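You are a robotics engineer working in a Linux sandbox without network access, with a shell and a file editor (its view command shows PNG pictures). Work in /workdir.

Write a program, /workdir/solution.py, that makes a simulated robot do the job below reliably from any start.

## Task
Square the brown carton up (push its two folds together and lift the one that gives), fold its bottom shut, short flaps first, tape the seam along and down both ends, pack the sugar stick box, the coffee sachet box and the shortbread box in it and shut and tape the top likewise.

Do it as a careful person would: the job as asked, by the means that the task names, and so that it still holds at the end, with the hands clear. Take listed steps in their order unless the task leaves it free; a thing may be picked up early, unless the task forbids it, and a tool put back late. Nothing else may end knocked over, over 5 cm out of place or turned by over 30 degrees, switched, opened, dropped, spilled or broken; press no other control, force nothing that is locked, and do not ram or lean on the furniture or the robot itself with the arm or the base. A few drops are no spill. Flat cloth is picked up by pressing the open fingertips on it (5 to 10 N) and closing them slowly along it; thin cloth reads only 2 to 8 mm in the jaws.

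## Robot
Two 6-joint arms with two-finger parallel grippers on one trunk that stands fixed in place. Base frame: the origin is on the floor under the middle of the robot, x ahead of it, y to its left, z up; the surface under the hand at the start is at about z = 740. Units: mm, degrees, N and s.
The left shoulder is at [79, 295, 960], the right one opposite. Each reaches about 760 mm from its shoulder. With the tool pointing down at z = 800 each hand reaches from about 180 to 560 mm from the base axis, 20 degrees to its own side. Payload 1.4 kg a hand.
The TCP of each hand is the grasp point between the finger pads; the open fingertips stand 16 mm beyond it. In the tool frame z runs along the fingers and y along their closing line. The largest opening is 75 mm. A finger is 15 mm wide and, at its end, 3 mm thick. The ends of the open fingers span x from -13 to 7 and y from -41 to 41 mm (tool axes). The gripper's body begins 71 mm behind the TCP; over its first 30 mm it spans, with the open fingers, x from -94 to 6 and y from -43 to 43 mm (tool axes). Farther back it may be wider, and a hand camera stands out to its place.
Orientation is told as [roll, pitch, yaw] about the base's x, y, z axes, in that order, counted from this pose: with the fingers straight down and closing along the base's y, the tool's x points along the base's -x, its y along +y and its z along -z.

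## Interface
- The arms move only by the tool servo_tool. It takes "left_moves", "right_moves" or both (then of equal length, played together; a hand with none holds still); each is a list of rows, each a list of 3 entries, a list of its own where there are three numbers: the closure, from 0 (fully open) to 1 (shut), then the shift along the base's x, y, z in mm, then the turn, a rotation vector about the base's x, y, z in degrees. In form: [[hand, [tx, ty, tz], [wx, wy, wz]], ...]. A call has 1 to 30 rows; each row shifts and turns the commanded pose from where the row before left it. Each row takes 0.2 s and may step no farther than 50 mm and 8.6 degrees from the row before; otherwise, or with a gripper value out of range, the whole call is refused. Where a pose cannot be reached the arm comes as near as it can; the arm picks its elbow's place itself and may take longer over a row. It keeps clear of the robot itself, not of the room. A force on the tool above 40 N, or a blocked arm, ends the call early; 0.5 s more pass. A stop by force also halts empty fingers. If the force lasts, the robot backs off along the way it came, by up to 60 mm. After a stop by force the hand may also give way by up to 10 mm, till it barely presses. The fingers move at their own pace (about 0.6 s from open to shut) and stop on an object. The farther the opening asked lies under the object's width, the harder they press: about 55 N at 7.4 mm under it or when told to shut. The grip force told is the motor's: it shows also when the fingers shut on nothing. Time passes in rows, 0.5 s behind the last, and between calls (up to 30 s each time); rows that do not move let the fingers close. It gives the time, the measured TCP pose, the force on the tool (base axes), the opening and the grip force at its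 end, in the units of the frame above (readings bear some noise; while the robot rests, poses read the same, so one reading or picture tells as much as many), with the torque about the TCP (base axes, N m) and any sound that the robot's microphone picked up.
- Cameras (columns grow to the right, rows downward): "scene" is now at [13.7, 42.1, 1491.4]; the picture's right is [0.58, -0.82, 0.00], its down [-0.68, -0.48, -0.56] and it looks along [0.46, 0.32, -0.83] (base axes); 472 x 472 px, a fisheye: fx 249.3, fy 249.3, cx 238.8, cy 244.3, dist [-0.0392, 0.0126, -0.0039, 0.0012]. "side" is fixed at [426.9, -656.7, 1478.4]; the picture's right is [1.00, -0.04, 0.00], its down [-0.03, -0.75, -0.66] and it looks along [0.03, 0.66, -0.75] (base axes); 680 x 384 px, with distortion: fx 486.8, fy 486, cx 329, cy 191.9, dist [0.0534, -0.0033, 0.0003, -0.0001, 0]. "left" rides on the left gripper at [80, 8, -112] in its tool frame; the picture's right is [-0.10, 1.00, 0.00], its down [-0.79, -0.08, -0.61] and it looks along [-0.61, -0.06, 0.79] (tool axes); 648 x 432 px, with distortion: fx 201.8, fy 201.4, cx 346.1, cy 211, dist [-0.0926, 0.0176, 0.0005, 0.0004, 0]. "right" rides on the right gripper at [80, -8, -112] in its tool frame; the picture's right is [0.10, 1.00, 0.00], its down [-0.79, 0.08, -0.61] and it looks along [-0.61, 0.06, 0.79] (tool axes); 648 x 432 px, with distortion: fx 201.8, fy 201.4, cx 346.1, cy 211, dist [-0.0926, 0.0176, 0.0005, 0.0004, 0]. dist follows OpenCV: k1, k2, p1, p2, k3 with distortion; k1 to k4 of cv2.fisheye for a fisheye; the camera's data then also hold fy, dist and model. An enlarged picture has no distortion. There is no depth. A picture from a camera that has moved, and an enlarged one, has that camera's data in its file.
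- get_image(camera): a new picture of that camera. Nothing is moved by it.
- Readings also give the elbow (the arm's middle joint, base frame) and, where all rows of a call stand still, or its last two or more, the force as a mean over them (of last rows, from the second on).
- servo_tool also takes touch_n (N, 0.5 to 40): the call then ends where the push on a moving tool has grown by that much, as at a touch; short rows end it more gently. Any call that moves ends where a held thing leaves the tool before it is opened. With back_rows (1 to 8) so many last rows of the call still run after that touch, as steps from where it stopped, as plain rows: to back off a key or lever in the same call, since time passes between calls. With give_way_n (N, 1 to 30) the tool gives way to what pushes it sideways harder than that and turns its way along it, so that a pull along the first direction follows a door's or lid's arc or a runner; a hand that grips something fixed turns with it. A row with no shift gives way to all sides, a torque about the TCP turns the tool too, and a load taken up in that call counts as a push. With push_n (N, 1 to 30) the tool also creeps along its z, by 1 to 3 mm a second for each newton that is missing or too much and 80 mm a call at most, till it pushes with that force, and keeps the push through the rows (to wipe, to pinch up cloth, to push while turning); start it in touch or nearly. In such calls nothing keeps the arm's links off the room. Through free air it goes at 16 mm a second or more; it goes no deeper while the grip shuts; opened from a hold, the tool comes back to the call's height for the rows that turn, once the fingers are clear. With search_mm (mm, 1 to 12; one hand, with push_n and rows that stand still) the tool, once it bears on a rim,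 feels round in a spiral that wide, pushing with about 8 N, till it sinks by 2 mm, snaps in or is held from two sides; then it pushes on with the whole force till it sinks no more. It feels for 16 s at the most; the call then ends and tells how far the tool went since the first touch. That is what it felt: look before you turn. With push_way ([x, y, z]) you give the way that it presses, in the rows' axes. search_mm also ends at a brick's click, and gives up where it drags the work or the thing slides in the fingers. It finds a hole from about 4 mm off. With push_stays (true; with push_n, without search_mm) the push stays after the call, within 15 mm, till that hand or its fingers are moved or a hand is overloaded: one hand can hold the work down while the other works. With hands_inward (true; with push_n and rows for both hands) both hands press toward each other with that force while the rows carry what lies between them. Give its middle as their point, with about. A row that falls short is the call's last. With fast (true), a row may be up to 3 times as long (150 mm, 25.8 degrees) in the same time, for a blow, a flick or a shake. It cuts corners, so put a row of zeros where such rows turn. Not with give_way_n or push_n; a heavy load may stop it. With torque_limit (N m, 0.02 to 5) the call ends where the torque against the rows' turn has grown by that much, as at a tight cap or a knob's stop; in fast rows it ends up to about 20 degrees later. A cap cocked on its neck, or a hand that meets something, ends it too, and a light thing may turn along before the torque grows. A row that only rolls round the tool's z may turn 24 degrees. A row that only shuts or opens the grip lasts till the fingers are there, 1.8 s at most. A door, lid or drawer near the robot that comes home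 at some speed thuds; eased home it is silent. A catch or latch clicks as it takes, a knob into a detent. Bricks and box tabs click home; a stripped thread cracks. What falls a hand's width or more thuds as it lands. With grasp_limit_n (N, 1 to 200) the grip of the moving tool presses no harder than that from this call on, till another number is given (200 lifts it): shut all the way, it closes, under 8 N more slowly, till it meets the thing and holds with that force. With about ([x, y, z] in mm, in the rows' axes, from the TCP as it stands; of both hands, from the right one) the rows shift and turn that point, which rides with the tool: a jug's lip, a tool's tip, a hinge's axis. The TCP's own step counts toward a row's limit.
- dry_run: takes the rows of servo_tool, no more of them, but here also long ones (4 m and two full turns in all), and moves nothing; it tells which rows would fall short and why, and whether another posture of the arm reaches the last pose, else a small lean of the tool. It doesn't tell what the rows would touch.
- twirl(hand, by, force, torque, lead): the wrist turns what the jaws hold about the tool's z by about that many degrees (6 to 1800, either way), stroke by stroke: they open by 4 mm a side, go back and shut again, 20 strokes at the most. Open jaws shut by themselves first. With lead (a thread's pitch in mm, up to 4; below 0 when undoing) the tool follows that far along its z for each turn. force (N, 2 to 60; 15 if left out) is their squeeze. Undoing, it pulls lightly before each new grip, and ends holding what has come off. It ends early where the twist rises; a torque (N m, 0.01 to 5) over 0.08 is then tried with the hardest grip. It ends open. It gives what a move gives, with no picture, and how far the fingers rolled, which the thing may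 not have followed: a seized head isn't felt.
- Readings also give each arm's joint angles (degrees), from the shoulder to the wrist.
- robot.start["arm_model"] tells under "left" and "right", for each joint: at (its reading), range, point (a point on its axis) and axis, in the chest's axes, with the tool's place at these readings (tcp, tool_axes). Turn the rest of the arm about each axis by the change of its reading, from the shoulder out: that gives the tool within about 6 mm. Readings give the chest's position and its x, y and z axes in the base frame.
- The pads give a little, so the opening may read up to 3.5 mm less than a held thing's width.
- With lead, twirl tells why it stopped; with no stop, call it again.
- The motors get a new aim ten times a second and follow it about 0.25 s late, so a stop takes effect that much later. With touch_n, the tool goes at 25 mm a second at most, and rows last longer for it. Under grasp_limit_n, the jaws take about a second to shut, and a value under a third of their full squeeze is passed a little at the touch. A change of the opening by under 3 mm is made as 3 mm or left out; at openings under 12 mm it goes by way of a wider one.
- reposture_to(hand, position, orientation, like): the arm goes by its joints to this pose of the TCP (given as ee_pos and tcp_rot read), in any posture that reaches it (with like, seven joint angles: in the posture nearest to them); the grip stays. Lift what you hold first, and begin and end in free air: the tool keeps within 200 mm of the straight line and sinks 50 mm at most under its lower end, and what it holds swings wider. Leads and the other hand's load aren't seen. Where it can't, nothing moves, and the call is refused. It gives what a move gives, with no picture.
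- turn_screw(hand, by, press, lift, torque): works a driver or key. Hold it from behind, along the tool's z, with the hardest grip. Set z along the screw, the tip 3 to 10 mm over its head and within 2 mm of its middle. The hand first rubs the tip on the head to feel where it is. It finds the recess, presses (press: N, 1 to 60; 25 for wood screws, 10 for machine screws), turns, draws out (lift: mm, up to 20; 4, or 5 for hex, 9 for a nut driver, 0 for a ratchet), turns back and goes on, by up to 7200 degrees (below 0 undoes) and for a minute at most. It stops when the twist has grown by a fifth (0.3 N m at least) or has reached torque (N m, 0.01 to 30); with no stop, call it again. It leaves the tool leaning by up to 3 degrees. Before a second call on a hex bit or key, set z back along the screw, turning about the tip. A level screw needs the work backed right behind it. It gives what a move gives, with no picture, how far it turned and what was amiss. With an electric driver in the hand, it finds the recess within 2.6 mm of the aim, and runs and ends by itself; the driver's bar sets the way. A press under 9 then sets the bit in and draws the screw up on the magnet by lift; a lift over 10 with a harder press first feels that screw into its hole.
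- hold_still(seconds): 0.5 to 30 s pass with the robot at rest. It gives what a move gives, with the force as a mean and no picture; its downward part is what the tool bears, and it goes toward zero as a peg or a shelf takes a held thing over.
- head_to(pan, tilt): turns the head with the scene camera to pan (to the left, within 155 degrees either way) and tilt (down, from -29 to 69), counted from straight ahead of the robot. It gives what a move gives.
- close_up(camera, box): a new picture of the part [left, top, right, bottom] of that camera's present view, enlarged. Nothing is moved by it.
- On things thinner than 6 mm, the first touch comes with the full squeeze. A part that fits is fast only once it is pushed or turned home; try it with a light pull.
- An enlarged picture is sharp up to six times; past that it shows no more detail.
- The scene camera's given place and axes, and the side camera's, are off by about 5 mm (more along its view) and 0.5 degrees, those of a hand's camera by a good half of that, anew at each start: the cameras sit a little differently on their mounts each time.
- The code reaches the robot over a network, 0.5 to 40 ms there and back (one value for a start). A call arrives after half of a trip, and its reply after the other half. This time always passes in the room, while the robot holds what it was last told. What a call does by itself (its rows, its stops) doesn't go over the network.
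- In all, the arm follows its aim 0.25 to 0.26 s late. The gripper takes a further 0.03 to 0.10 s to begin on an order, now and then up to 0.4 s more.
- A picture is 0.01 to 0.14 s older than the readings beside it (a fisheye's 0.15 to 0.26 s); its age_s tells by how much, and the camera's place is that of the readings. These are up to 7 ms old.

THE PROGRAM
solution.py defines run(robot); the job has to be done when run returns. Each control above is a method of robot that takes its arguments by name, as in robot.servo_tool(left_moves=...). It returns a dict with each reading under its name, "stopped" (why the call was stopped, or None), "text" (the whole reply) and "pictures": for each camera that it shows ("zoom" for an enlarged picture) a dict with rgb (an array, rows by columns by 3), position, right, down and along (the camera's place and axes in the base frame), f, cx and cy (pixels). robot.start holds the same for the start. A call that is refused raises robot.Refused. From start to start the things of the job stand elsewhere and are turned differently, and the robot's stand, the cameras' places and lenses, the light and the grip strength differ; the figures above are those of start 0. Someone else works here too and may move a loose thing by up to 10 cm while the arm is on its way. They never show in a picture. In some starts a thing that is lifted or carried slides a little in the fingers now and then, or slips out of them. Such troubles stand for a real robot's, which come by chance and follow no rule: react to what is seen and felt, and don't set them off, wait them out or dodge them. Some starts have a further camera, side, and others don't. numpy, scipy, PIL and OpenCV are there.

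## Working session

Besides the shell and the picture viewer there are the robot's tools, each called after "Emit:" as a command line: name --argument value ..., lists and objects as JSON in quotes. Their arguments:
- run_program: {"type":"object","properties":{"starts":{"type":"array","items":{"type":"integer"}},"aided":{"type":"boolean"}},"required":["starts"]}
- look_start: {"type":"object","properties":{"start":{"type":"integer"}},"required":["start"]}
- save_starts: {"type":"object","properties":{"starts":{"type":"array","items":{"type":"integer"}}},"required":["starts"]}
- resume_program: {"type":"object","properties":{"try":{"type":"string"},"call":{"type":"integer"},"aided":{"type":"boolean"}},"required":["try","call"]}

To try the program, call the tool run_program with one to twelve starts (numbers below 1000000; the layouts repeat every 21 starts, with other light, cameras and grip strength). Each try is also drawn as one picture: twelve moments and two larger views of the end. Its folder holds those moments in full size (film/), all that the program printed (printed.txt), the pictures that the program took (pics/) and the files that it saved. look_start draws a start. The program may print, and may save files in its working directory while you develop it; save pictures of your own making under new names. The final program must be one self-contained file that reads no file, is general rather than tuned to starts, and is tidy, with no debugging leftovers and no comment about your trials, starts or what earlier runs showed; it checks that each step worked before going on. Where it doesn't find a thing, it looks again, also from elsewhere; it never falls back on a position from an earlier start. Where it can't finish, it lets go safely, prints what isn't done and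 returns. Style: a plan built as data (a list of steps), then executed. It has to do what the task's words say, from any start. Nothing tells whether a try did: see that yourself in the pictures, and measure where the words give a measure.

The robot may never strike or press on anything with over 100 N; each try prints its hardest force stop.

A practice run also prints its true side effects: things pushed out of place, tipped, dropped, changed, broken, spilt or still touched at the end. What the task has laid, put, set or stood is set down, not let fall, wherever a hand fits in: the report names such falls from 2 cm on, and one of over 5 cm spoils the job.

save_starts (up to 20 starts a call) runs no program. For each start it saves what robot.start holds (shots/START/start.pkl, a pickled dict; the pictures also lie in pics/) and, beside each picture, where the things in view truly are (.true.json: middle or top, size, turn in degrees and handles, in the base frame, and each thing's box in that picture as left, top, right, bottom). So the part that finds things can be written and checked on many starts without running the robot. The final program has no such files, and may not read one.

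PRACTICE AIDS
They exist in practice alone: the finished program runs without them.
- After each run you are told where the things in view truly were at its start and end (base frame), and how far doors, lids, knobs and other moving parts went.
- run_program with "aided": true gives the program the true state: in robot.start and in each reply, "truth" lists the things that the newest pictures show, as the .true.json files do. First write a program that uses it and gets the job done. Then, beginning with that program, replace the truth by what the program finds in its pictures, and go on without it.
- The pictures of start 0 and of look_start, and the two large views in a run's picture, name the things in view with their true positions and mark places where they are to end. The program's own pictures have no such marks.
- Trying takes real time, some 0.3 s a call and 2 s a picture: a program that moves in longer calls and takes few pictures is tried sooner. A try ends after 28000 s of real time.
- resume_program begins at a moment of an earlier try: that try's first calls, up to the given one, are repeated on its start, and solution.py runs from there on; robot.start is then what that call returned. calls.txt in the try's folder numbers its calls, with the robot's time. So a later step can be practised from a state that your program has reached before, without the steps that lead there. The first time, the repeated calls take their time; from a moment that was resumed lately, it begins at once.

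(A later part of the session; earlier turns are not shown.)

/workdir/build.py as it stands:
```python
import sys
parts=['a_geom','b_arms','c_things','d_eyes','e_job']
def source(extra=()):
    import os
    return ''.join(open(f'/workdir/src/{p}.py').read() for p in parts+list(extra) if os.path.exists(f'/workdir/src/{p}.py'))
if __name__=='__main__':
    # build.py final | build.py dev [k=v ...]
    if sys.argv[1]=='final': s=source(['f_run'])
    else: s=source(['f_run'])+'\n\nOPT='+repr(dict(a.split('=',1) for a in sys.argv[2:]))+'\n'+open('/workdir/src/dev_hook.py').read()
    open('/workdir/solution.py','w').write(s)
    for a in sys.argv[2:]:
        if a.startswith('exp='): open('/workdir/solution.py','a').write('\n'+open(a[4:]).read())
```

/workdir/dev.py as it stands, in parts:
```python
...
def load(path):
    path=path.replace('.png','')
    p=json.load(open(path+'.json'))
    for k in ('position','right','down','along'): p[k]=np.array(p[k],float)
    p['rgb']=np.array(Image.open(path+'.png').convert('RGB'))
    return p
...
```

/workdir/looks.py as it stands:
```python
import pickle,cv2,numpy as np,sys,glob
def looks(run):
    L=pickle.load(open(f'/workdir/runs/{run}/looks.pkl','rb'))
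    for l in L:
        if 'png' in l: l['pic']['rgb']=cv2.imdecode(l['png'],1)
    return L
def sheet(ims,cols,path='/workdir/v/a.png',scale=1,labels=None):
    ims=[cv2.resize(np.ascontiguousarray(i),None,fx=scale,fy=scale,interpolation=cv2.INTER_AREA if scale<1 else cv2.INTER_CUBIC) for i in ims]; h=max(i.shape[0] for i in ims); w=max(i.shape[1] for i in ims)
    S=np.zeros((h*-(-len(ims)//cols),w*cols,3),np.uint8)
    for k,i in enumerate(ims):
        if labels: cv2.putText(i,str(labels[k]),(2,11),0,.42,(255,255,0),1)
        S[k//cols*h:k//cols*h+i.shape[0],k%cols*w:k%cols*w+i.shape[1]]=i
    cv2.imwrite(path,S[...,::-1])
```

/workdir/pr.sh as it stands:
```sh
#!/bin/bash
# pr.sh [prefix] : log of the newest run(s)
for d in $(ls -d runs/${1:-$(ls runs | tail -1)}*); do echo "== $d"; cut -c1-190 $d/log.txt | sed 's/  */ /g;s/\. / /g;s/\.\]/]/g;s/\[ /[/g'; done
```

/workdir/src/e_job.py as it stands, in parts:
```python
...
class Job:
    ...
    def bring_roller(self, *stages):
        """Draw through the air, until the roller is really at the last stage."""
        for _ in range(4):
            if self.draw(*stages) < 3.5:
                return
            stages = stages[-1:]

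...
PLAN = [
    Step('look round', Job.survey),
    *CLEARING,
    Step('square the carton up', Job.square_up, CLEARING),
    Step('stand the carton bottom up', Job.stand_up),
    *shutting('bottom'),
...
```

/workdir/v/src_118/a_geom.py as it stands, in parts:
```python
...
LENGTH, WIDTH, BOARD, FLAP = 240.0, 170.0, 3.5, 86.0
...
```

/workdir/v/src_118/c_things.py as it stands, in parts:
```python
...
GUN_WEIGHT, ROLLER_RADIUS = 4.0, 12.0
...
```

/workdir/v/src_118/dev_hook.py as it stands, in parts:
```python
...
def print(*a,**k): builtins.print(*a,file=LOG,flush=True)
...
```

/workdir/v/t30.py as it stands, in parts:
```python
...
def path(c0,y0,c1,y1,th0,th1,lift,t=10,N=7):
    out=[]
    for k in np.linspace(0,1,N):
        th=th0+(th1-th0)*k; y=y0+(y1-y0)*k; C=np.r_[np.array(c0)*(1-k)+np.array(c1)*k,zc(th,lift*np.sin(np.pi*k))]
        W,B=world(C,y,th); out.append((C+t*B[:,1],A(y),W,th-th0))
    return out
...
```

```bash
cd /workdir; ./pr.sh 119_start3 | sed -n 8,40p; sed -n 185,228p runs/119_start3/track.txt | cut -c1-200 | awk -F'|' '{print $1"|"$2"|"$4}' ; grep "see .* roller" runs/119*/log.txt
```

```text
4 #82 t=189 stand the carton bottom up: (440,-66) yaw -44 al 87 
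5 #92 t=204 lay the tape gun ready: (440,-66) yaw -44 al 87 
6 #123 t=272 fold the left bottom flap: (444,-65) yaw -43 l87 r21 
7 #147 t=335 fold the right bottom flap: (438,-72) yaw -43 l88 r84 f34 
8 #166 t=374 fold the long bottom flaps: (433,-87) yaw -38 l90 r90 f90 b38 
 tips 2.0 4.2
9 #180 t=394 hold the bottom shut: (433,-87) yaw -38 l90 r90 f90 b90 
 see 194 roller seen-read [-3.1 21.7 11.1] turn [5 0.5 2.8] err [-0.5 -1 -0.7]
10 #195 t=430 take the tape gun to the bottom: (434,-87) yaw -38 l90 r90 f90 b90 
FAILED tape the bottom: the tape does not take | 227 (434,-87) yaw -38 l90 r90 f90 b90
Could not tape the bottom: the tape does not take.
5 #240 t=500 lay the tape gun ready: (436,-90) yaw -38 l89 r89 f53 b53 
 tips 2.1 3.9
9 #263 t=535 hold the bottom shut: (434,-92) yaw -39 l90 r90 f90 b90 
 see 277 roller seen-read [-13.6 61.4 14.1] turn [16.9 0.5 3.5] err [-9.1 -0.4 -3.2]
 !! 277 ['lift_gun:1639', 'f:1922'] the right hand cannot reach [625 -242 1050]
FAILED take the tape gun to the bottom: the right hand cannot reach [625 -242 1050] | 277 (435,-92) yaw -39 l90 r90 f90 b90
Could not take the tape gun to the bottom: the right hand cannot reach [625 -242 1050].
5 #290 t=592 lay the tape gun ready: (436,-92) yaw -39 l89 r89 f53 b53 r snapr
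 tips 2.2 4.1
9 #313 t=626 hold the bottom shut: (435,-94) yaw -39 l90 r90 f90 b90 
 see 327 roller seen-read [-2 21.4 9.4] turn [4.9 -0.4 2.9] err [1.6 -0.3 -0.7]
10 #328 t=662 take the tape gun to the bottom: (436,-93) yaw -39 l90 r90 f90 b90 
FAILED tape the bottom: the tape does not take | 365 (438,-92) yaw -39 l90 r90 f90 b90
Could not tape the bottom: the tape does not take.
5 #377 t=732 lay the tape gun ready: (441,-96) yaw -39 l89 r89 f53 b53 
 tips 2.2 4.0
9 #400 t=767 hold the bottom shut: (438,-100) yaw -39 l90 r90 f90 b90 
 see 414 roller seen-read [-2.3 17 8.9] turn [2.7 0.5 3 ] err [0.6 -1.2 -0.2]
10 #415 t=803 take the tape gun to the bottom: (440,-99) yaw -39 l90 r90 f90 b90 
FAILED tape the bottom: the tape does not take | 455 (442,-99) yaw -39 l90 r90 f90 b90
Could not tape the bottom: the tape does not take.
5 #467 t=876 lay the tape gun ready: (444,-102) yaw -40 l89 r89 f53 b53 
185 servo take_gun<lift_gun | (433,-87) yaw -38 l90 r90 f90 b90 | l[367,-32,946]50 r[452,-472,773]75
186 servo take_gun<lift_gun | (434,-87) yaw -38 l90 r90 f90 b90 | l[367,-32,946]50 r[452,-470,774]22
187 servo lift_gun | (434,-87) yaw -38 l90 r90 f90 b90 | l[367,-32,946]50 r[448,-469,856]22
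188 servo travel<travel<lift_gun | (434,-87) yaw -38 l90 r90 f90 b90 | l[367,-32,946]50 r[449,-260,1238]22
189 servo travel<travel<lift_gun | (434,-87) yaw -38 l90 r90 f90 b90 | l[368,-32,946]50 r[384,-167,1309]22
190 servo travel<travel<lift_gun | (434,-87) yaw -38 l90 r90 f90 b90 | l[368,-32,946]50 r[462,-174,1161]22
191 servo lift_gun | (434,-87) yaw -38 l90 r90 f90 b90 | l[368,-32,946]50 r[464,-174,1120]22
192 hold_ wait<lift_gun | (434,-87) yaw -38 l90 r90 f90 b90 | l[368,-32,946]50 r[464,-174,1120]22
193 close look<look<carton | (434,-87) yaw -38 l90 r90 f90 b90 | l[368,-32,946]50 r[464,-174,1120]22
194 close look<look<roller | (434,-87) yaw -38 l90 r90 f90 b90 | l[368,-32,946]50 r[464,-174,1120]22
195 servo lift_gun | (434,-87) yaw -38 l90 r90 f90 b90 | l[368,-32,946]50 r[644,-247,1034]22
196 servo draw<bring_roller<tape_seam | (434,-87) yaw -38 l90 r90 f90 b90 | l[368,-32,946]50 r[627,-237,1008]22
197 servo draw<bring_roller<tape_seam | (434,-87) yaw -38 l90 r90 f90 b90 | l[368,-32,946]50 r[634,-236,1031]22
198 servo draw<bring_roller<tape_seam | (434,-87) yaw -38 l90 r90 f90 b90 | l[368,-32,946]50 r[632,-236,1018]22
199 servo draw<bring_roller<tape_seam | (434,-87) yaw -38 l90 r90 f90 b90 | l[368,-32,946]50 r[631,-232,1017]22
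200 servo draw<bring_roller<tape_seam | (434,-87) yaw -38 l90 r90 f90 b90 | l[368,-32,946]50 r[630,-232,1022]22
201 servo draw<tape_seam | (434,-87) yaw -38 l90 r90 f90 b90 | l[368,-32,946]50 r[622,-226,1032]22
202 servo draw<tape_seam | (434,-87) yaw -38 l90 r90 f90 b90 | l[368,-32,946]50 r[622,-225,1036]22
203 servo draw<tape_seam | (434,-87) yaw -38 l90 r90 f90 b90 | l[368,-32,946]50 r[629,-235,1034]22
204 servo draw<bring_roller<tape_seam | (434,-87) yaw -38 l90 r90 f90 b90 | l[368,-32,946]50 r[635,-232,1026]22
205 servo draw<bring_roller<tape_seam | (434,-87) yaw -38 l90 r90 f90 b90 | l[368,-32,946]50 r[636,-230,1022]22
206 servo draw<bring_roller<tape_seam | (434,-87) yaw -38 l90 r90 f90 b90 | l[368,-32,946]50 r[633,-227,1017]22
207 servo draw<bring_roller<tape_seam | (434,-87) yaw -38 l90 r90 f90 b90 | l[368,-32,946]50 r[634,-225,1023]22
208 servo draw<tape_seam | (434,-87) yaw -38 l90 r90 f90 b90 | l[368,-32,946]51 r[626,-218,1030]22
209 servo draw<tape_seam | (434,-87) yaw -38 l90 r90 f90 b90 | l[368,-32,946]51 r[626,-218,1036]22
210 servo draw<tape_seam | (434,-87) yaw -38 l90 r90 f90 b90 | l[368,-32,946]51 r[633,-232,1038]22
211 servo draw<bring_roller<tape_seam | (434,-87) yaw -38 l90 r90 f90 b90 | l[368,-32,946]51 r[627,-239,1016]22
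212 servo draw<bring_roller<tape_seam | (434,-87) yaw -38 l90 r90 f90 b90 | l[368,-32,946]51 r[626,-239,1021]22
213 servo draw<tape_seam | (434,-87) yaw -38 l90 r90 f90 b90 | l[368,-32,946]51 r[618,-231,1033]22
214 servo draw<tape_seam | (434,-87) yaw -38 l90 r90 f90 b90 | l[368,-32,946]51 r[618,-231,1036]22
215 servo draw<tape_seam | (434,-87) yaw -38 l90 r90 f90 b90 | l[368,-32,946]51 r[627,-244,1038]22
216 servo draw<bring_roller<tape_seam | (434,-87) yaw -38 l90 r90 f90 b90 | l[368,-32,946]51 r[638,-224,1018]22
217 servo draw<bring_roller<tape_seam | (434,-87) yaw -38 l90 r90 f90 b90 | l[368,-32,946]51 r[638,-222,1022]22
218 servo draw<tape_seam | (434,-87) yaw -38 l90 r90 f90 b90 | l[368,-32,946]51 r[630,-215,1029]22
219 servo draw<tape_seam | (434,-87) yaw -38 l90 r90 f90 b90 | l[368,-32,946]51 r[630,-215,1037]22
220 servo draw<tape_seam | (434,-87) yaw -38 l90 r90 f90 b90 | l[368,-32,946]51 r[637,-224,1036]22
221 servo draw<bring_roller<tape_seam | (434,-87) yaw -38 l90 r90 f90 b90 | l[368,-32,946]51 r[623,-247,1015]22
222 servo draw<bring_roller<tape_seam | (434,-87) yaw -38 l90 r90 f90 b90 | l[368,-32,946]51 r[624,-246,1017]22
223 servo draw<bring_roller<tape_seam | (434,-87) yaw -38 l90 r90 f90 b90 | l[368,-32,946]51 r[623,-245,1022]22
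224 servo draw<bring_roller<tape_seam | (434,-87) yaw -38 l90 r90 f90 b90 | l[368,-32,946]51 r[623,-245,1025]22
225 servo draw<tape_seam | (434,-87) yaw -38 l90 r90 f90 b90 | l[368,-32,946]51 r[613,-236,1033]22
226 servo draw<tape_seam | (434,-87) yaw -38 l90 r90 f90 b90 | l[368,-32,946]51 r[612,-236,1034]22
227 servo draw<tape_seam | (434,-87) yaw -38 l90 r90 f90 b90 | l[368,-32,946]51 r[619,-249,1039]22
228 get_i post_mortem | (434,-87) yaw -38 l90 r90 f90 b90 | l[368,-32,946]51 r[619,-249,1039]22
runs/119_start1/log.txt:   see 169 roller seen-read [ 2.4 15.1  8.1] turn [2.3 0.7 3.4] err [-1.7 -3.  -0. ]
runs/119_start1/log.txt:   see 414 roller seen-read [4.9 7.3 3.5] turn [ 0.3 -1.1  4.2] err [-0.4 -2.6  0.1]
runs/119_start3/log.txt:   see 194 roller seen-read [-3.1 21.7 11.1] turn [5.  0.5 2.8] err [-0.5 -1.  -0.7]
runs/119_start3/log.txt:   see 277 roller seen-read [-13.6  61.4  14.1] turn [16.9  0.5  3.5] err [-9.1 -0.4 -3.2]
runs/119_start3/log.txt:   see 327 roller seen-read [-2.  21.4  9.4] turn [ 4.9 -0.4  2.9] err [ 1.6 -0.3 -0.7]
runs/119_start3/log.txt:   see 414 roller seen-read [-2.3 17.   8.9] turn [2.7 0.5 3. ] err [ 0.6 -1.2 -0.2]
runs/119_start3/log.txt:   see 504 roller seen-read [-1.6 20.1  7.8] turn [4.7 0.6 2.3] err [ 1.6 -0.9 -0.9]
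runs/119_start7/log.txt:   see 192 roller seen-read [-6.   2.4  0.8] turn [-2.8  0.5  2.3] err [-1.6  0.1  1.6]
runs/119_start7/log.txt:   see 441 roller seen-read [-2.9 -5.9 -4.1] turn [-3.3  0.7  2.2] err [-0.2 -0.3  0.6]
runs/119_start8/log.txt:   see 227 roller seen-read [-12.4  16.2   4.6] turn [3.2 4.4 2.9] err [-3.   0.4 -0.1]
runs/119_start8/log.txt:   see 457 roller seen-read [-11.1  16.    3.8] turn [2.9 3.1 3.8] err [-2.3 -0.3 -0.3]
runs/119_start9/log.txt:   see 247 roller seen-read [-1.1 -5.2  2.5] turn [-3.3  0.5  1.9] err [-1.5 -0.3  0.9]
runs/119_start9/log.txt:   see 533 roller seen-read [-0.5 -0.3  2.9] turn [-2.8 -0.2  1.8] err [-0.   0.1  0.7]
```

```bash
cd /workdir; cat pm.py; ls runs/119_start3/pics | head -80 | tr '\n' ' '; cat v/l1.py; cat v/e1.py
```

```text
"""post-mortem zooms of runs -> v/a.png"""
import sys,glob,cv2; from looks import sheet
ims=[]
for r in sys.argv[1:]:
    fs=sorted(glob.glob(f'runs/{r}/pics/*_zoom.png')); ims+=[cv2.imread(f)[...,::-1] for f in fs[-3:-1]]
ims=[cv2.resize(i,None,fx=400/i.shape[0],fy=400/i.shape[0]) for i in ims]
import numpy as np
rows=[np.hstack(ims[k:k+2]) for k in range(0,len(ims),2)]; sheet(rows,min(2,len(rows)),scale=.85 if len(rows)>1 else 1.2)
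000_left.json 000_left.png 000_right.json 000_right.png 000_scene.json 000_scene.png 000_side.json 000_side.png 005_scene.json 005_scene.png 006_zoom.json 006_zoom.png 007_zoom.json 007_zoom.png 008_zoom.json 008_zoom.png 009_zoom.json 009_zoom.png 010_zoom.json 010_zoom.png 011_zoom.json 011_zoom.png 012_zoom.json 012_zoom.png 013_zoom.json 013_zoom.png 014_zoom.json 014_zoom.png 017_zoom.json 017_zoom.png 030_zoom.json 030_zoom.png 031_zoom.json 031_zoom.png 033_zoom.json 033_zoom.png 046_zoom.json 046_zoom.png 047_zoom.json 047_zoom.png 048_zoom.json 048_zoom.png 052_zoom.json 052_zoom.png 058_zoom.json 058_zoom.png 059_zoom.json 059_zoom.png 064_zoom.json 064_zoom.png 089_zoom.json 089_zoom.png 090_zoom.json 090_zoom.png 091_zoom.json 091_zoom.png 095_zoom.json 095_zoom.png 104_zoom.json 104_zoom.png 105_zoom.json 105_zoom.png 106_zoom.json 106_zoom.png 109_zoom.json 109_zoom.png 116_zoom.json 116_zoom.png 117_zoom.json 117_zoom.png 120_zoom.json 120_zoom.png 180_zoom.json 180_zoom.png 182_zoom.json 182_zoom.png 201_zoom.json 201_zoom.png 216_zoom.json 216_zoom.png """l1.py RUN:n:n,RUN:n  show recorded looks (first look at or after n)"""
import sys; sys.path.insert(0,'/workdir')
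from vis import *
I=[];B=[]
for r in sys.argv[1].split(','):
    r,*ns=r.split(':'); L=looks(r)
    for n in ns:
        l=next(l for l in L if l['n']>=int(n)); I.append(l['pic']['rgb']); B.append(f"{r[-2:]}:{l['n']}")
sheet(I,min(len(I),4),scale=float(sys.argv[2]) if len(sys.argv)>2 else .8,labels=B)
"""replay recorded looks through the real Eyes:  e1.py RUN n1 n2 ... (numbers or kinds)"""
import sys; sys.path.insert(0,'/workdir')
from vis import *
Body.measured,Body.opening=REAL
class Rec(RealEyes):
    def look(s,points):
        l=s.l=s.queue.pop(0); s.body.reading=l['reading']
        for a,x in zip(s.body.arms,l['load']): a.load=x
        s.v=View(l['pic'],s.mount,s.wood,s.body.balls()); s.views.append(s.v); return s.v
def evid(e): return np.dstack([np.clip(128+127*e,0,255)]*3).astype(np.uint8)
def replay(runs,show=(),ev=False,recal=False):
    L=withtruth(sum([looks(r) for r in runs],[])); b=Body(Fake()); e=Rec(b); e.views=[]; ims=[]; lab=[]; done=False
    for i,l in enumerate(L):
        k=l['kind']; e.queue=L[i:]; t0=time.time(); out=''; S=None; g=l['g']; E=None; b.reading=l['reading']
        if not recal or e.wood is None or k=='learn_wood': e.mount,e.wood=l['mount'],l['wood']
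        if k=='learn_wood': e.learn_wood(); continue
        if k=='calibrate' and recal and not done: e.calibrate(); done=True; print('mount',e.mount[:3],e.mount[3:].round(2).tolist()); continue
        if not (k in show or l['n'] in show): continue
        if k=='room': r=e.room(); out=f'{r.front} {r.left} {[(f.centre,f.size) for f in r.fixtures]}'; S=[f.points() for f in r.fixtures]
        elif k=='carton':
            c=e.carton(g,l['anywhere']); t=l['c']; S=[p.points() for p in c.panels()] if c else []; E=e.v.cardness()
            out=cstr(c)+' true '+cstr(t)
        elif k=='goods':
            G=e.goods(g,l['anywhere']) or {}; S=[x.points() for x in G.values()]; E=e.v.colouring('red','green','blue')
            out=' '.join(f"{n[:3]} {np.r_[x.centre[:2]-l['T'][n]['centre'][:2],wrapped(heading(x.axes[:,0])-l['T'][n]['yaw'],180)]}" for n,x in G.items())
        elif k=='gun':
            x=e.gun(g,l['anywhere']); t=l['truth'].get('red tape gun'); S=gun_outline(x.centre,x.axes) if x else []; E=e.v.colouring('orange','red')
            out='none' if x is None else f"{x.centre} "+(f"err {np.r_[x.centre[:2]-t['centre'][:2],wrapped(heading(x.axes[:,0])-t['yaw'])]}" if t else '')
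        elif k=='roller':
            D.T=l['T']; P,G=true_gun(g[1]); r=e.roller(b.measured(b.right),*g); out=f'read-true {g[0]-P} '+('none' if r is None else f'err {r[0]-P} {turn_between(G,r[1])}')
            S=gun_outline(r[0]-r[1]@GUN_ROLLER,r[1]) if r else []; E=e.v.colouring('orange','red')
        else: e.look(0); S=[]
        print(l['n'],k,out.replace('  ',' '),f'{time.time()-t0:.1f}s')
        ims.append(draw(l['pic']['rgb'],e.v,S)); lab.append(l['n'])
        if ev and E is not None: ims.append(evid(E)); lab.append('')
    return ims,lab
if __name__=='__main__':
    I=[];B=[]
    for r in sys.argv[1].split(','):
        r,_,n=r.partition(':'); print('==',r); ims,lab=replay(r.split('+'),[int(x) if x.isdigit() else x for x in sys.argv[2:]+n.split(':')],'ev' in sys.argv,'cal' in sys.argv); I+=ims; B+=lab
    if I: sheet(I,min(len(I),4 if len(I)<9 else 6),scale=.8 if len(I)<9 else .6,labels=B)
```

```bash
cd /workdir; python3 build.py dev v=tape_seam look=2 resume=119_start3 steps=1 retry=0; head -3 runs/119_start3/calls.txt; python3 -c "
import pickle; S=pickle.load(open('runs/119_start3/states.pkl','rb')); print(list(S))"
```

```text
1 2.1 s servo_tool
2 7.5 s servo_tool
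3 8.7 s head_to
[11, 38, 47, 70, 82, 92, 123, 147, 166, 180, 195, 240, 263, 290, 313, 328, 377, 400, 415, 467, 490, 505]
```

Emit:
resume_program --try "119_start3" --call 195 --aided true

```text
start 3: the program ran to its end; ended at 479 s after 118 calls; force stops 0; side effects: order carton back bottom is still touched; order carton front bottom is still touched; order gun is still touched; picture: runs/120_start3/film.png
truly, at the start (base frame, mm): brown carton middle [495.0, -15.0, 742.0], turned -90.0 degrees; sugar stick box middle [438.0, 166.0, 758.0], turned 31.0 degrees; brown carton inside top [450.0, -15.0, 828.0], turned -90.0 degrees; coffee sachet box middle [497.0, 315.0, 760.0], turned 73.0 degrees; shortbread box middle [648.0, 229.0, 757.0], turned 134.0 degrees; brown carton back bottom flap middle [401.0, -185.0, 752.0], turned to 0.0 degrees (shut 90.0, open 0.0); brown carton front bottom flap middle [401.0, -15.0, 742.0], turned to 0.0 degrees (shut 90.0, open 0.0); brown carton left bottom flap middle [405.0, 20.0, 749.0], turned to 0.0 degrees (shut 90.0, open 0.0); brown carton right bottom flap middle [405.0, -220.0, 745.0], turned to -0.0 degrees (shut 90.0, open 0.0); brown carton back wall middle [495.0, -185.0, 752.0], turned to 178.0 degrees (shut 90.0, open 0.0); brown carton left wall middle [495.0, 20.0, 749.0], turned to 2.0 degrees (shut 90.0, open 0.0); brown carton right wall middle [495.0, -220.0, 745.0], turned to 2.0 degrees (shut 90.0, open 0.0); brown carton back top flap middle [589.0, -185.0, 752.0], turned to 0.0 degrees (shut 90.0, open 0.0); brown carton front top flap middle [589.0, -15.0, 742.0], turned to 0.0 degrees (shut 90.0, open 0.0); brown carton left top flap middle [585.0, 20.0, 749.0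], turned to 0.0 degrees (shut 90.0, open 0.0); brown carton right top flap middle [585.0, -220.0, 745.0], turned to -0.0 degrees (shut 90.0, open 0.0)
truly, at the end (base frame, mm): brown carton middle [377.0, -153.0, 876.0], turned -38.0 degrees; sugar stick box middle [436.0, 178.0, 758.0], turned -1.0 degrees; brown carton inside top [431.0, -85.0, 921.0], turned -38.0 degrees; coffee sachet box middle [497.0, 315.0, 760.0], turned 73.0 degrees; brown carton left bottom flap middle [371.0, -39.0, 923.0], turned to 90.0 degrees (shut 90.0, open 0.0); brown carton left wall middle [339.0, -11.0, 876.0], turned to 87.7 degrees (shut 90.0, open 0.0); red tape gun middle [611.0, -243.0, 992.0], turned 144.0 degrees; brown carton front bottom flap middle [404.0, -119.0, 927.0], turned to 90.2 degrees (shut 90.0, open 0.0); brown carton back bottom flap middle [464.0, -55.0, 927.0], turned to 90.3 degrees (shut 90.0, open 0.0); brown carton back wall middle [490.0, -21.0, 876.0], turned to 92.3 degrees (shut 90.0, open 0.0); brown carton left top flap middle [339.0, -12.0, 786.0], turned to 0.9 degrees (shut 90.0, open 0.0); brown carton right bottom flap middle [497.0, -135.0, 923.0], turned to 90.0 degrees (shut 90.0, open 0.0); brown carton back top flap middle [490.0, -22.0, 783.0], turned to 1.8 degrees (shut 90.0, open 0.0); brown carton front top flap middle [378.0, -153.0, 783.0], turned to 0.4 degrees (shut 90.0, open 0.0); brown carton right wall middle [529.0, -163.0, 876.0], turned to 87.7 degrees (shut 90.0, open 0.0); brown carton right top flap middle [529.0, -163.0, 787.0], turned to -0.0 degrees (shut 90.0, open 0.0)
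truly, parts that move: brown carton back bottom flap turns from 90 (shut) to 0 (open) degrees: 0 at the start, -2.3 to 90.3 on the way, 90.3 at the end; brown carton front bottom flap turns from 90 (shut) to 0 (open) degrees: 0 at the start, -3.8 to 90.3 on the way, 90.2 at the end; brown carton left bottom flap turns from 90 (shut) to 0 (open) degrees: 0 at the start, 0 to 144 on the way, 90 at the end; brown carton right bottom flap turns from 90 (shut) to 0 (open) degrees: -0 at the start, -0 to 90.7 on the way, 90 at the end; brown carton back wall turns from 90 (shut) to 0 (open) degrees: 178 at the start, 45 to 178 on the way, 92.3 at the end; brown carton left wall turns from 90 (shut) to 0 (open) degrees: 2 at the start, 2 to 135 on the way, 87.7 at the end; brown carton right wall turns from 90 (shut) to 0 (open) degrees: 2 at the start, 2 to 135 on the way, 87.7 at the end; brown carton back top flap turns from 90 (shut) to 0 (open) degrees: 0 at the start, -0.5 to 2.4 on the way, 1.8 at the end
1 troubles | FAILED tape the bottom: the tape does not take | 3 | stops 0
```

```bash
cd /workdir; ./pr.sh 120 | sed 's/(43.,-8.) yaw -38 l90 r90 f90 b90//' | head -40; python3 - <<'EOF'
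import glob,cv2,numpy as np,sys
sys.path.insert(0,'/workdir')
from looks import sheet
fs=sorted(glob.glob('runs/120_start3/pics/*_zoom.png')); print(len(fs))
ims=[cv2.imread(f)[...,::-1] for f in fs]; print([i.shape[:2] for i in ims][:16])
sel=[i for i in ims if i.shape[0]!=i.shape[1]]
sheet(sel[4:8],2,scale=1)
EOF
```

```text
== runs/120_start3
resumed 119_start3 195
 196 draw  er[-3 -1 -11] rol[147 5 -71] true[135 -8 -86] turn[-0 -2 -0] 
 200 draw  er[-2 -2 3] rol[156 12 -52] true[149 2 -62] turn[-0 -3 -0] 
 203 draw  er[-1 -2 -2] rol[151 10 -64] true[142 1 -74] turn[0 -2 -0] 
 206 draw  er[-0 -3 -9] rol[148 11 -63] true[141 -0 -74] turn[-0 -3 0] 
 209 draw  er[0 -1 -9] rol[148 13 -57] true[140 2 -66] turn[-0 -2 0] 
 212 draw  er[-0 -1 -2] rol[138 13 -48] true[135 4 -58] turn[-0 -3 -0] 
 215 draw  er[1 2 -3] rol[137 14 -44] true[135 4 -55] turn[0 -4 -0] 
 218 draw  er[-2 -1 -4] rol[150 7 -47] true[142 -2 -58] turn[-0 -3 -0] 
 221 draw  er[-3 -3 2] rol[153 16 -57] true[148 6 -68] turn[-0 -3 0] 
 224 draw  er[-2 -4 2] rol[152 17 -61] true[146 8 -72] turn[0 -3 -0] 
 227 draw  er[0 -4 -4] rol[148 19 -61] true[141 9 -71] turn[0 -3 0] 
 230 draw  er[0 -3 -9] rol[146 19 -62] true[140 9 -71] turn[-0 -3 -0] 
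 233 draw  er[-1 -2 -9] rol[146 18 -57] true[138 8 -67] turn[-0 -3 -0] 
 236 draw  er[1 -1 -3] rol[138 22 -49] true[135 11 -59] turn[-0 -3 -0] 
 239 draw  er[1 2 -3] rol[138 22 -43] true[135 12 -54] turn[-0 -3 -0] 
 242 draw  er[-2 0 -3] rol[150 14 -46] true[141 6 -56] turn[-0 -3 -0] 
 245 draw  er[-1 1 -7] rol[150 3 -65] true[142 -5 -76] turn[-0 -3 -0] 
 248 draw  er[-0 1 -10] rol[148 4 -59] true[141 -6 -69] turn[-0 -3 -0] 
 251 draw  er[-1 1 -0] rol[138 5 -45] true[135 -5 -56] turn[0 -3 -0] 
 254 draw  er[-1 2 -4] rol[137 6 -46] true[136 -5 -57] turn[-0 -4 -0] 
 257 draw  er[-1 0 -0] rol[153 1 -44] true[145 -8 -55] turn[-0 -3 -0] 
 260 draw  er[-2 0 3] rol[150 24 -57] true[144 13 -69] turn[0 -3 0] 
 263 draw  er[-1 -2 4] rol[153 25 -61] true[146 15 -71] turn[-0 -3 0] 
 266 draw  er[-0 -1 -6] rol[146 24 -65] true[140 15 -76] turn[-0 -3 -0] 
 269 draw  er[-1 -2 -8] rol[146 24 -59] true[138 14 -70] turn[-0 -3 -0] 
 272 draw  er[0 -1 -2] rol[139 30 -50] true[136 20 -61] turn[-0 -3 -0] 
 275 draw  er[0 4 -5] rol[138 29 -46] true[136 20 -57] turn[0 -4 -0] 
 278 draw  er[-2 -0 -0] rol[151 21 -41] true[142 12 -51] turn[-0 -3 -0] 
 281 draw  er[-2 2 -5] rol[150 -3 -66] true[142 -11 -76] turn[-0 -3 -0] 
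 284 draw  er[-1 2 -1] rol[153 -2 -59] true[146 -9 -69] turn[0 -3 -0] 
 287 draw  er[-1 2 -1] rol[152 -3 -61] true[142 -12 -72] turn[-0 -2 -0] 
 290 draw  er[-1 1 -9] rol[148 -4 -63] true[142 -14 -74] turn[-1 -3 0] 
 293 draw  er[-0 0 -7] rol[150 -3 -56] true[142 -13 -66] turn[-0 -3 -0] 
 296 draw  er[-1 -0 -1] rol[137 -2 -48] true[135 -12 -59] turn[-0 -4 -0] 
 299 draw  er[-1 1 -5] rol[136 -1 -46] true[135 -11 -58] turn[-0 -4 -0] 
 302 draw  er[-4 0 -1] rol[149 -6 -44] true[140 -14 -53] turn[-0 -3 -0] 
FAILED tape the bottom: the tape does not take | 304 
77
[(472, 472), (385, 680), (472, 472), (385, 680), (472, 472), (385, 680), (472, 472), (385, 680), (472, 472), (385, 680), (472, 472), (385, 680), (472, 472), (385, 680), (472, 472), (385, 680)]
```

View /workdir/v/a.png

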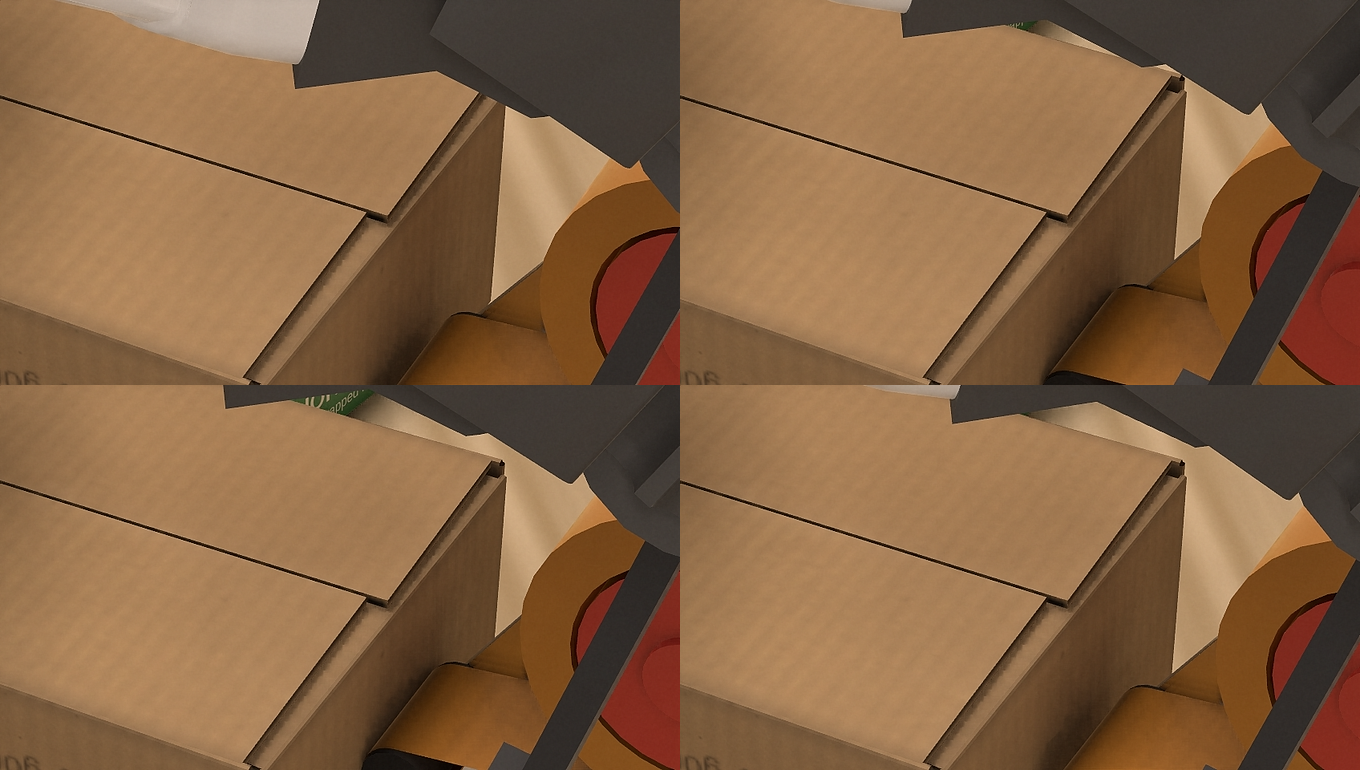

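```bash
cd /workdir; cat > v/x2.py <<'EOF'
def tape_seam(self):
    left, carton, draw = self.left, self.carton, self.draw
    a, n, end = carton.a, carton.n, LENGTH / 2 + BOARD + ROLLER_RADIUS
    self.bring_roller((end + 14, -62, -22))
    self.bring_roller((end + 10, -56, -22))
    draw((end, -55, -22), (end, -54, -22, -5 * a), step=5)
    for z in range(-50,0,4): draw((end, z, -22, -6 * a), step=4)
PLAN[11].action=tape_seam
EOF
python3 build.py dev v=tape_seam look=1 resume=119_start3 steps=1 retry=0 exp=v/x2.py
```

```text
(no output)
```

Emit:
resume_program --try "119_start3" --call 195 --aided true

```text
start 3: the program ran to its end; ended at 448 s after 43 calls; force stops 0; side effects: order carton back bottom is still touched; order carton front bottom is still touched; order gun is still touched; picture: runs/121_start3/film.png
truly, at the start (base frame, mm): brown carton middle [495.0, -15.0, 742.0], turned -90.0 degrees; sugar stick box middle [438.0, 166.0, 758.0], turned 31.0 degrees; brown carton inside top [450.0, -15.0, 828.0], turned -90.0 degrees; coffee sachet box middle [497.0, 315.0, 760.0], turned 73.0 degrees; shortbread box middle [648.0, 229.0, 757.0], turned 134.0 degrees; brown carton back bottom flap middle [401.0, -185.0, 752.0], turned to 0.0 degrees (shut 90.0, open 0.0); brown carton front bottom flap middle [401.0, -15.0, 742.0], turned to 0.0 degrees (shut 90.0, open 0.0); brown carton left bottom flap middle [405.0, 20.0, 749.0], turned to 0.0 degrees (shut 90.0, open 0.0); brown carton right bottom flap middle [405.0, -220.0, 745.0], turned to -0.0 degrees (shut 90.0, open 0.0); brown carton back wall middle [495.0, -185.0, 752.0], turned to 178.0 degrees (shut 90.0, open 0.0); brown carton left wall middle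 [495.0, 20.0, 749.0], turned to 2.0 degrees (shut 90.0, open 0.0); brown carton right wall middle [495.0, -220.0, 745.0], turned to 2.0 degrees (shut 90.0, open 0.0); brown carton back top flap middle [589.0, -185.0, 752.0], turned to 0.0 degrees (shut 90.0, open 0.0); brown carton front top flap middle [589.0, -15.0, 742.0], turned to 0.0 degrees (shut 90.0, open 0.0); brown carton left top flap middle [585.0, 20.0, 749.0], turned to 0.0 degrees (shut 90.0, open 0.0); brown carton right top flap middle [585.0, -220.0, 745.0], turned to -0.0 degrees (shut 90.0, open 0.0)
truly, at the end (base frame, mm): brown carton middle [377.0, -153.0, 876.0], turned -38.0 degrees; sugar stick box middle [436.0, 178.0, 758.0], turned -1.0 degrees; brown carton inside top [431.0, -85.0, 921.0], turned -38.0 degrees; coffee sachet box middle [497.0, 315.0, 760.0], turned 73.0 degrees; shortbread box middle [589.0, 229.0, 757.0], turned -138.0 degrees; brown carton left bottom flap middle [371.0, -39.0, 923.0], turned to 90.0 degrees (shut 90.0, open 0.0); brown carton left wall middle [338.0, -11.0, 876.0], turned to 87.7 degrees (shut 90.0, open 0.0); red tape gun middle [614.0, -228.0, 1034.0], turned 143.0 degrees; brown carton front bottom flap middle [404.0, -119.0, 927.0], turned to 90.2 degrees (shut 90.0, open 0.0); brown carton back bottom flap middle [463.0, -55.0, 927.0], turned to 90.3 degrees (shut 90.0, open 0.0); brown carton back wall middle [490.0, -21.0, 876.0], turned to 92.3 degrees (shut 90.0, open 0.0); brown carton left top flap middle [339.0, -12.0, 786.0], turned to 0.9 degrees (shut 90.0, open 0.0); brown carton right bottom flap middle [496.0, -134.0, 923.0], turned to 90.0 degrees (shut 90.0, open 0.0); brown carton back top flap middle [489.0, -22.0, 783.0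], turned to 1.8 degrees (shut 90.0, open 0.0); brown carton front top flap middle [377.0, -153.0, 783.0], turned to 0.5 degrees (shut 90.0, open 0.0); brown carton right wall middle [529.0, -162.0, 876.0], turned to 87.7 degrees (shut 90.0, open 0.0)
truly, parts that move: brown carton back bottom flap turns from 90 (shut) to 0 (open) degrees: 0 at the start, 0 to 90.3 on the way, 90.3 at the end; brown carton front bottom flap turns from 90 (shut) to 0 (open) degrees: 0 at the start, 0 to 90.2 on the way, 90.2 at the end; brown carton left bottom flap turns from 90 (shut) to 0 (open) degrees: 0 at the start, 0 to 90 on the way, 90 at the end; brown carton right bottom flap turns from 90 (shut) to 0 (open) degrees: -0 at the start, -0 to 90 on the way, 90 at the end; brown carton back wall turns from 90 (shut) to 0 (open) degrees: 178 at the start, 92.3 to 178 on the way, 92.3 at the end; brown carton left wall turns from 90 (shut) to 0 (open) degrees: 2 at the start, 2 to 87.7 on the way, 87.7 at the end; brown carton right wall turns from 90 (shut) to 0 (open) degrees: 2 at the start, 2 to 87.7 on the way, 87.7 at the end; brown carton back top flap turns from 90 (shut) to 0 (open) degrees: 0 at the start, 0 to 1.8 on the way, 1.8 at the end
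0 troubles | 11 #233 t=448 tape the bottom: (434,-87) yaw -38 l | stops 0
```

```bash
cd /workdir; ./pr.sh 121 | sed 's/(43.,-8.) yaw -38 l90 r90 f90 b90//' | head -40
```

```text
== runs/121_start3
resumed 119_start3 195
 196 draw  er[-3 -1 -12] rol[147 5 -72] true[134 -8 -86] turn[-0 -1 -0] 
 198 draw  er[-2 -2 1] rol[154 12 -53] true[147 3 -62] turn[0 -3 -0] 
 200 draw  er[-1 -2 0] rol[153 11 -60] true[146 1 -71] turn[0 -3 -0] 
 202 draw  er[0 -3 -7] rol[148 11 -62] true[141 -1 -71] turn[-0 -2 0] 
 204 draw  er[0 -2 -6] rol[148 12 -57] true[141 3 -68] turn[0 -3 -0] 
 206 draw  er[0 -1 -4] rol[138 14 -52] true[134 3 -62] turn[-0 -3 -0] 
 208 draw  er[1 2 -4] rol[137 14 -50] true[134 3 -60] turn[-0 -3 -0] 
 210 draw  er[3 3 -8] rol[137 13 -50] true[135 4 -61] turn[-0 -4 -0] 
 212 draw  er[3 3 -9] rol[137 11 -44] true[135 2 -55] turn[0 -4 -0] 
 214 draw  er[3 2 -7] rip rol[137 11 -36] true[134 1 -47] turn[0 -3 -0] 
 216 draw  er[2 2 -4] rol[137 11 -31] true[134 1 -42] turn[0 -3 -0] 
 218 draw  er[2 2 -5] rol[137 11 -30] true[134 1 -41] turn[-0 -3 -0] 
 220 draw  er[2 1 -6] rip rol[137 11 -27] true[135 1 -39] turn[0 -4 -0] 
 222 draw  er[1 1 -2] rol[137 11 -19] true[133 -0 -29] turn[-0 -3 -0] 
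 224 draw  er[0 1 -4] rol[137 11 -19] true[133 -0 -29] turn[-0 -3 -0] 
 226 draw  er[0 1 -3] rol[137 11 -13] true[135 -0 -25] turn[-0 -4 -0] 
 228 draw  er[0 -0 -3] rol[137 10 -10] true[134 0 -21] turn[0 -3 -0] 
 230 draw  er[-0 0 -2] rip rol[137 11 -5] true[135 -0 -17] turn[-0 -4 -0] 
 232 draw  er[1 0 -1] rol[138 11 -1] true[136 0 -14] turn[-0 -4 -0] 
11 #233 t=448 tape the bottom:  
```

```bash
cd /workdir; python3 v/e1.py 119_start5:8:81,119_start7:239:242 ev; ./pr.sh 119_start5 | head -20;  sed -n 405,433p runs/119_start9/track.txt | awk -F'|' '{print $1"|"$2"|"$4}' | cut -c1-190
```

```text
== 119_start5
8 room 340.0 450.0 [(array([640., 225., 845.]), array([150., 70., 210.]))] 0.1s
81 goods sug [-0.3 -1.4 0.1] cof [-0.5 -2.2 -1.5] sho [ 0.2 -0.9 0.7] 0.1s
== 119_start7
239 carton (458,-96) yaw -32 l86 r86 f90 b90 true (444,-87) yaw -34 l91 r90 f90 b90 0.4s
242 carton (467,-102) yaw -32 l86 r86 f90 b90 true (444,-87) yaw -34 l91 r90 f90 b90 0.4s
== runs/119_start5
 see 7 calibrate [1.1 -4.1 2.1] [-0.56, 0.09, -0.04]
 see 8 room 340.0 450.0 [(array([640., 225]), np.float64(70.0))]
0 #11 t=8 look round: (486,-254) yaw -81 tip 90 al 2 
 see 16 goods sug [-11 21.5 -0.6]
FAILED set the goods ready: the left hand has not got the sugar stick box | 19 (486,-254) yaw -81 tip 90 al 2 
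Could not set the goods ready: the left hand has not got the sugar stick box.
 see 28 goods sug moved [40.4 -65.7]
 see 55 goods sho moved [-88.4 65.5]
 see 81 goods cof moved [-161.8 12.1]
FAILED set the goods ready: there is no room for the sugar stick box | 81 (486,-254) yaw -81 tip 90 al 2 
Could not set the goods ready: there is no room for the sugar stick box.
FAILED set the goods ready: there is no room for the sugar stick box | 90 (486,-254) yaw -81 tip 90 al 2 
Could not set the goods ready: there is no room for the sugar stick box.
FAILED set the goods ready: there is no room for the sugar stick box | 99 (486,-254) yaw -81 tip 90 al 2 
Could not set the goods ready: there is no room for the sugar stick box.
Not done: set the goods ready, slide the carton into place, square the carton up, stand the carton bottom up, lay the tape gun ready, fold the left bottom flap, fold the right bottom flap, f
405 servo push_flap<fold_left_flap | (456,-66) yaw -43 r22 | l[337,7,925]18 r[514,-145,898]3
406 servo push_flap<fold_left_flap | (456,-66) yaw -43 l13 r22 | l[347,-4,921]18 r[514,-143,898]3
407 servo push_flap<fold_left_flap | (456,-66) yaw -43 l20 r23 | l[353,-6,912]18 r[514,-144,897]3
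408 servo push_flap<fold_left_flap | (456,-66) yaw -43 l32 r23 | l[361,-12,905]18 r[514,-144,898]3
409 servo push_flap<fold_left_flap | (456,-66) yaw -43 l48 r23 | l[371,-21,895]18 r[514,-144,897]3
410 servo push_flap<fold_left_flap | (456,-66) yaw -43 l64 r23 | l[377,-26,883]18 r[514,-144,897]3
411 servo push_flap<fold_left_flap | (456,-66) yaw -43 l80 r23 | l[381,-29,872]18 r[514,-145,897]3
412 servo push_flap<fold_left_flap | (456,-66) yaw -43 l97 r22 | l[383,-30,859]18 r[515,-146,898]3
413 servo push_flap<fold_left_flap | (456,-66) yaw -43 l105 r22 | l[387,-32,851]18 r[515,-147,898]3
414 servo push_flap<fold_left_flap | (456,-66) yaw -43 l106 r22 | l[391,-35,848]18 r[516,-148,898]3
415 servo push_flap<fold_left_flap | (456,-66) yaw -43 l106 r22 | l[395,-42,846]18 r[516,-149,898]3
416 servo push_flap<fold_left_flap | (456,-66) yaw -43 l107 r22 | l[397,-43,843]18 r[516,-149,898]3
417 servo push_flap<fold_left_flap | (456,-66) yaw -43 l108 r22 | l[398,-44,840]18 r[516,-150,898]3
418 servo push_flap<fold_left_flap | (456,-66) yaw -43 l109 r22 | l[397,-43,838]18 r[517,-151,898]3
419 servo push_flap<fold_left_flap | (456,-66) yaw -43 l109 r22 | l[396,-44,838]18 r[517,-151,898]3
420 servo push_flap<fold_left_flap | (456,-66) yaw -43 l98 r22 | l[413,-58,852]18 r[515,-149,897]3
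421 servo push_flap<fold_left_flap | (450,-60) yaw -42 l94 r21 | l[415,-62,843]18 r[511,-143,897]3
422 get_i post_mortem | (450,-60) yaw -42 l94 r21 | l[415,-62,843]18 r[511,-143,897]3
423 close post_mortem | (450,-60) yaw -42 l94 r21 | l[415,-62,843]18 r[511,-143,897]3
424 get_i post_mortem | (450,-60) yaw -42 l94 r21 | l[415,-62,843]18 r[511,-143,897]3
425 close post_mortem | (450,-60) yaw -42 l94 r21 | l[415,-62,843]18 r[511,-143,897]3
426 servo let_go | (450,-58) yaw -42 tip 2 l94 r10 | l[414,-61,842]18 r[472,-161,951]38
427 servo let_go | (424,-39) yaw -45 l60 r8 | l[379,-30,892]18 r[472,-160,951]38
428 servo travel<travel<park | (324,340) yaw -49 l-8 r-11 | l[302,458,947]74 r[471,-157,950]38
429 servo travel<travel<park | (324,340) yaw -49 l12 r-11 | l[244,534,962]74 r[471,-158,950]38
430 servo travel<travel<park | (324,340) yaw -49 l12 r-11 | l[244,534,962]74 r[264,-524,981]74
431 close look<look<carton | (324,340) yaw -49 l12 r-11 | l[244,534,962]74 r[264,-524,981]74
432 servo travel<travel<approach | (324,340) yaw -49 l12 r-11 | l[295,476,941]74 r[263,-523,981]74
433 close look<look<carton | (324,340) yaw -49 l12 r-11 | l[295,476,941]74 r[263,-523,981]74
```

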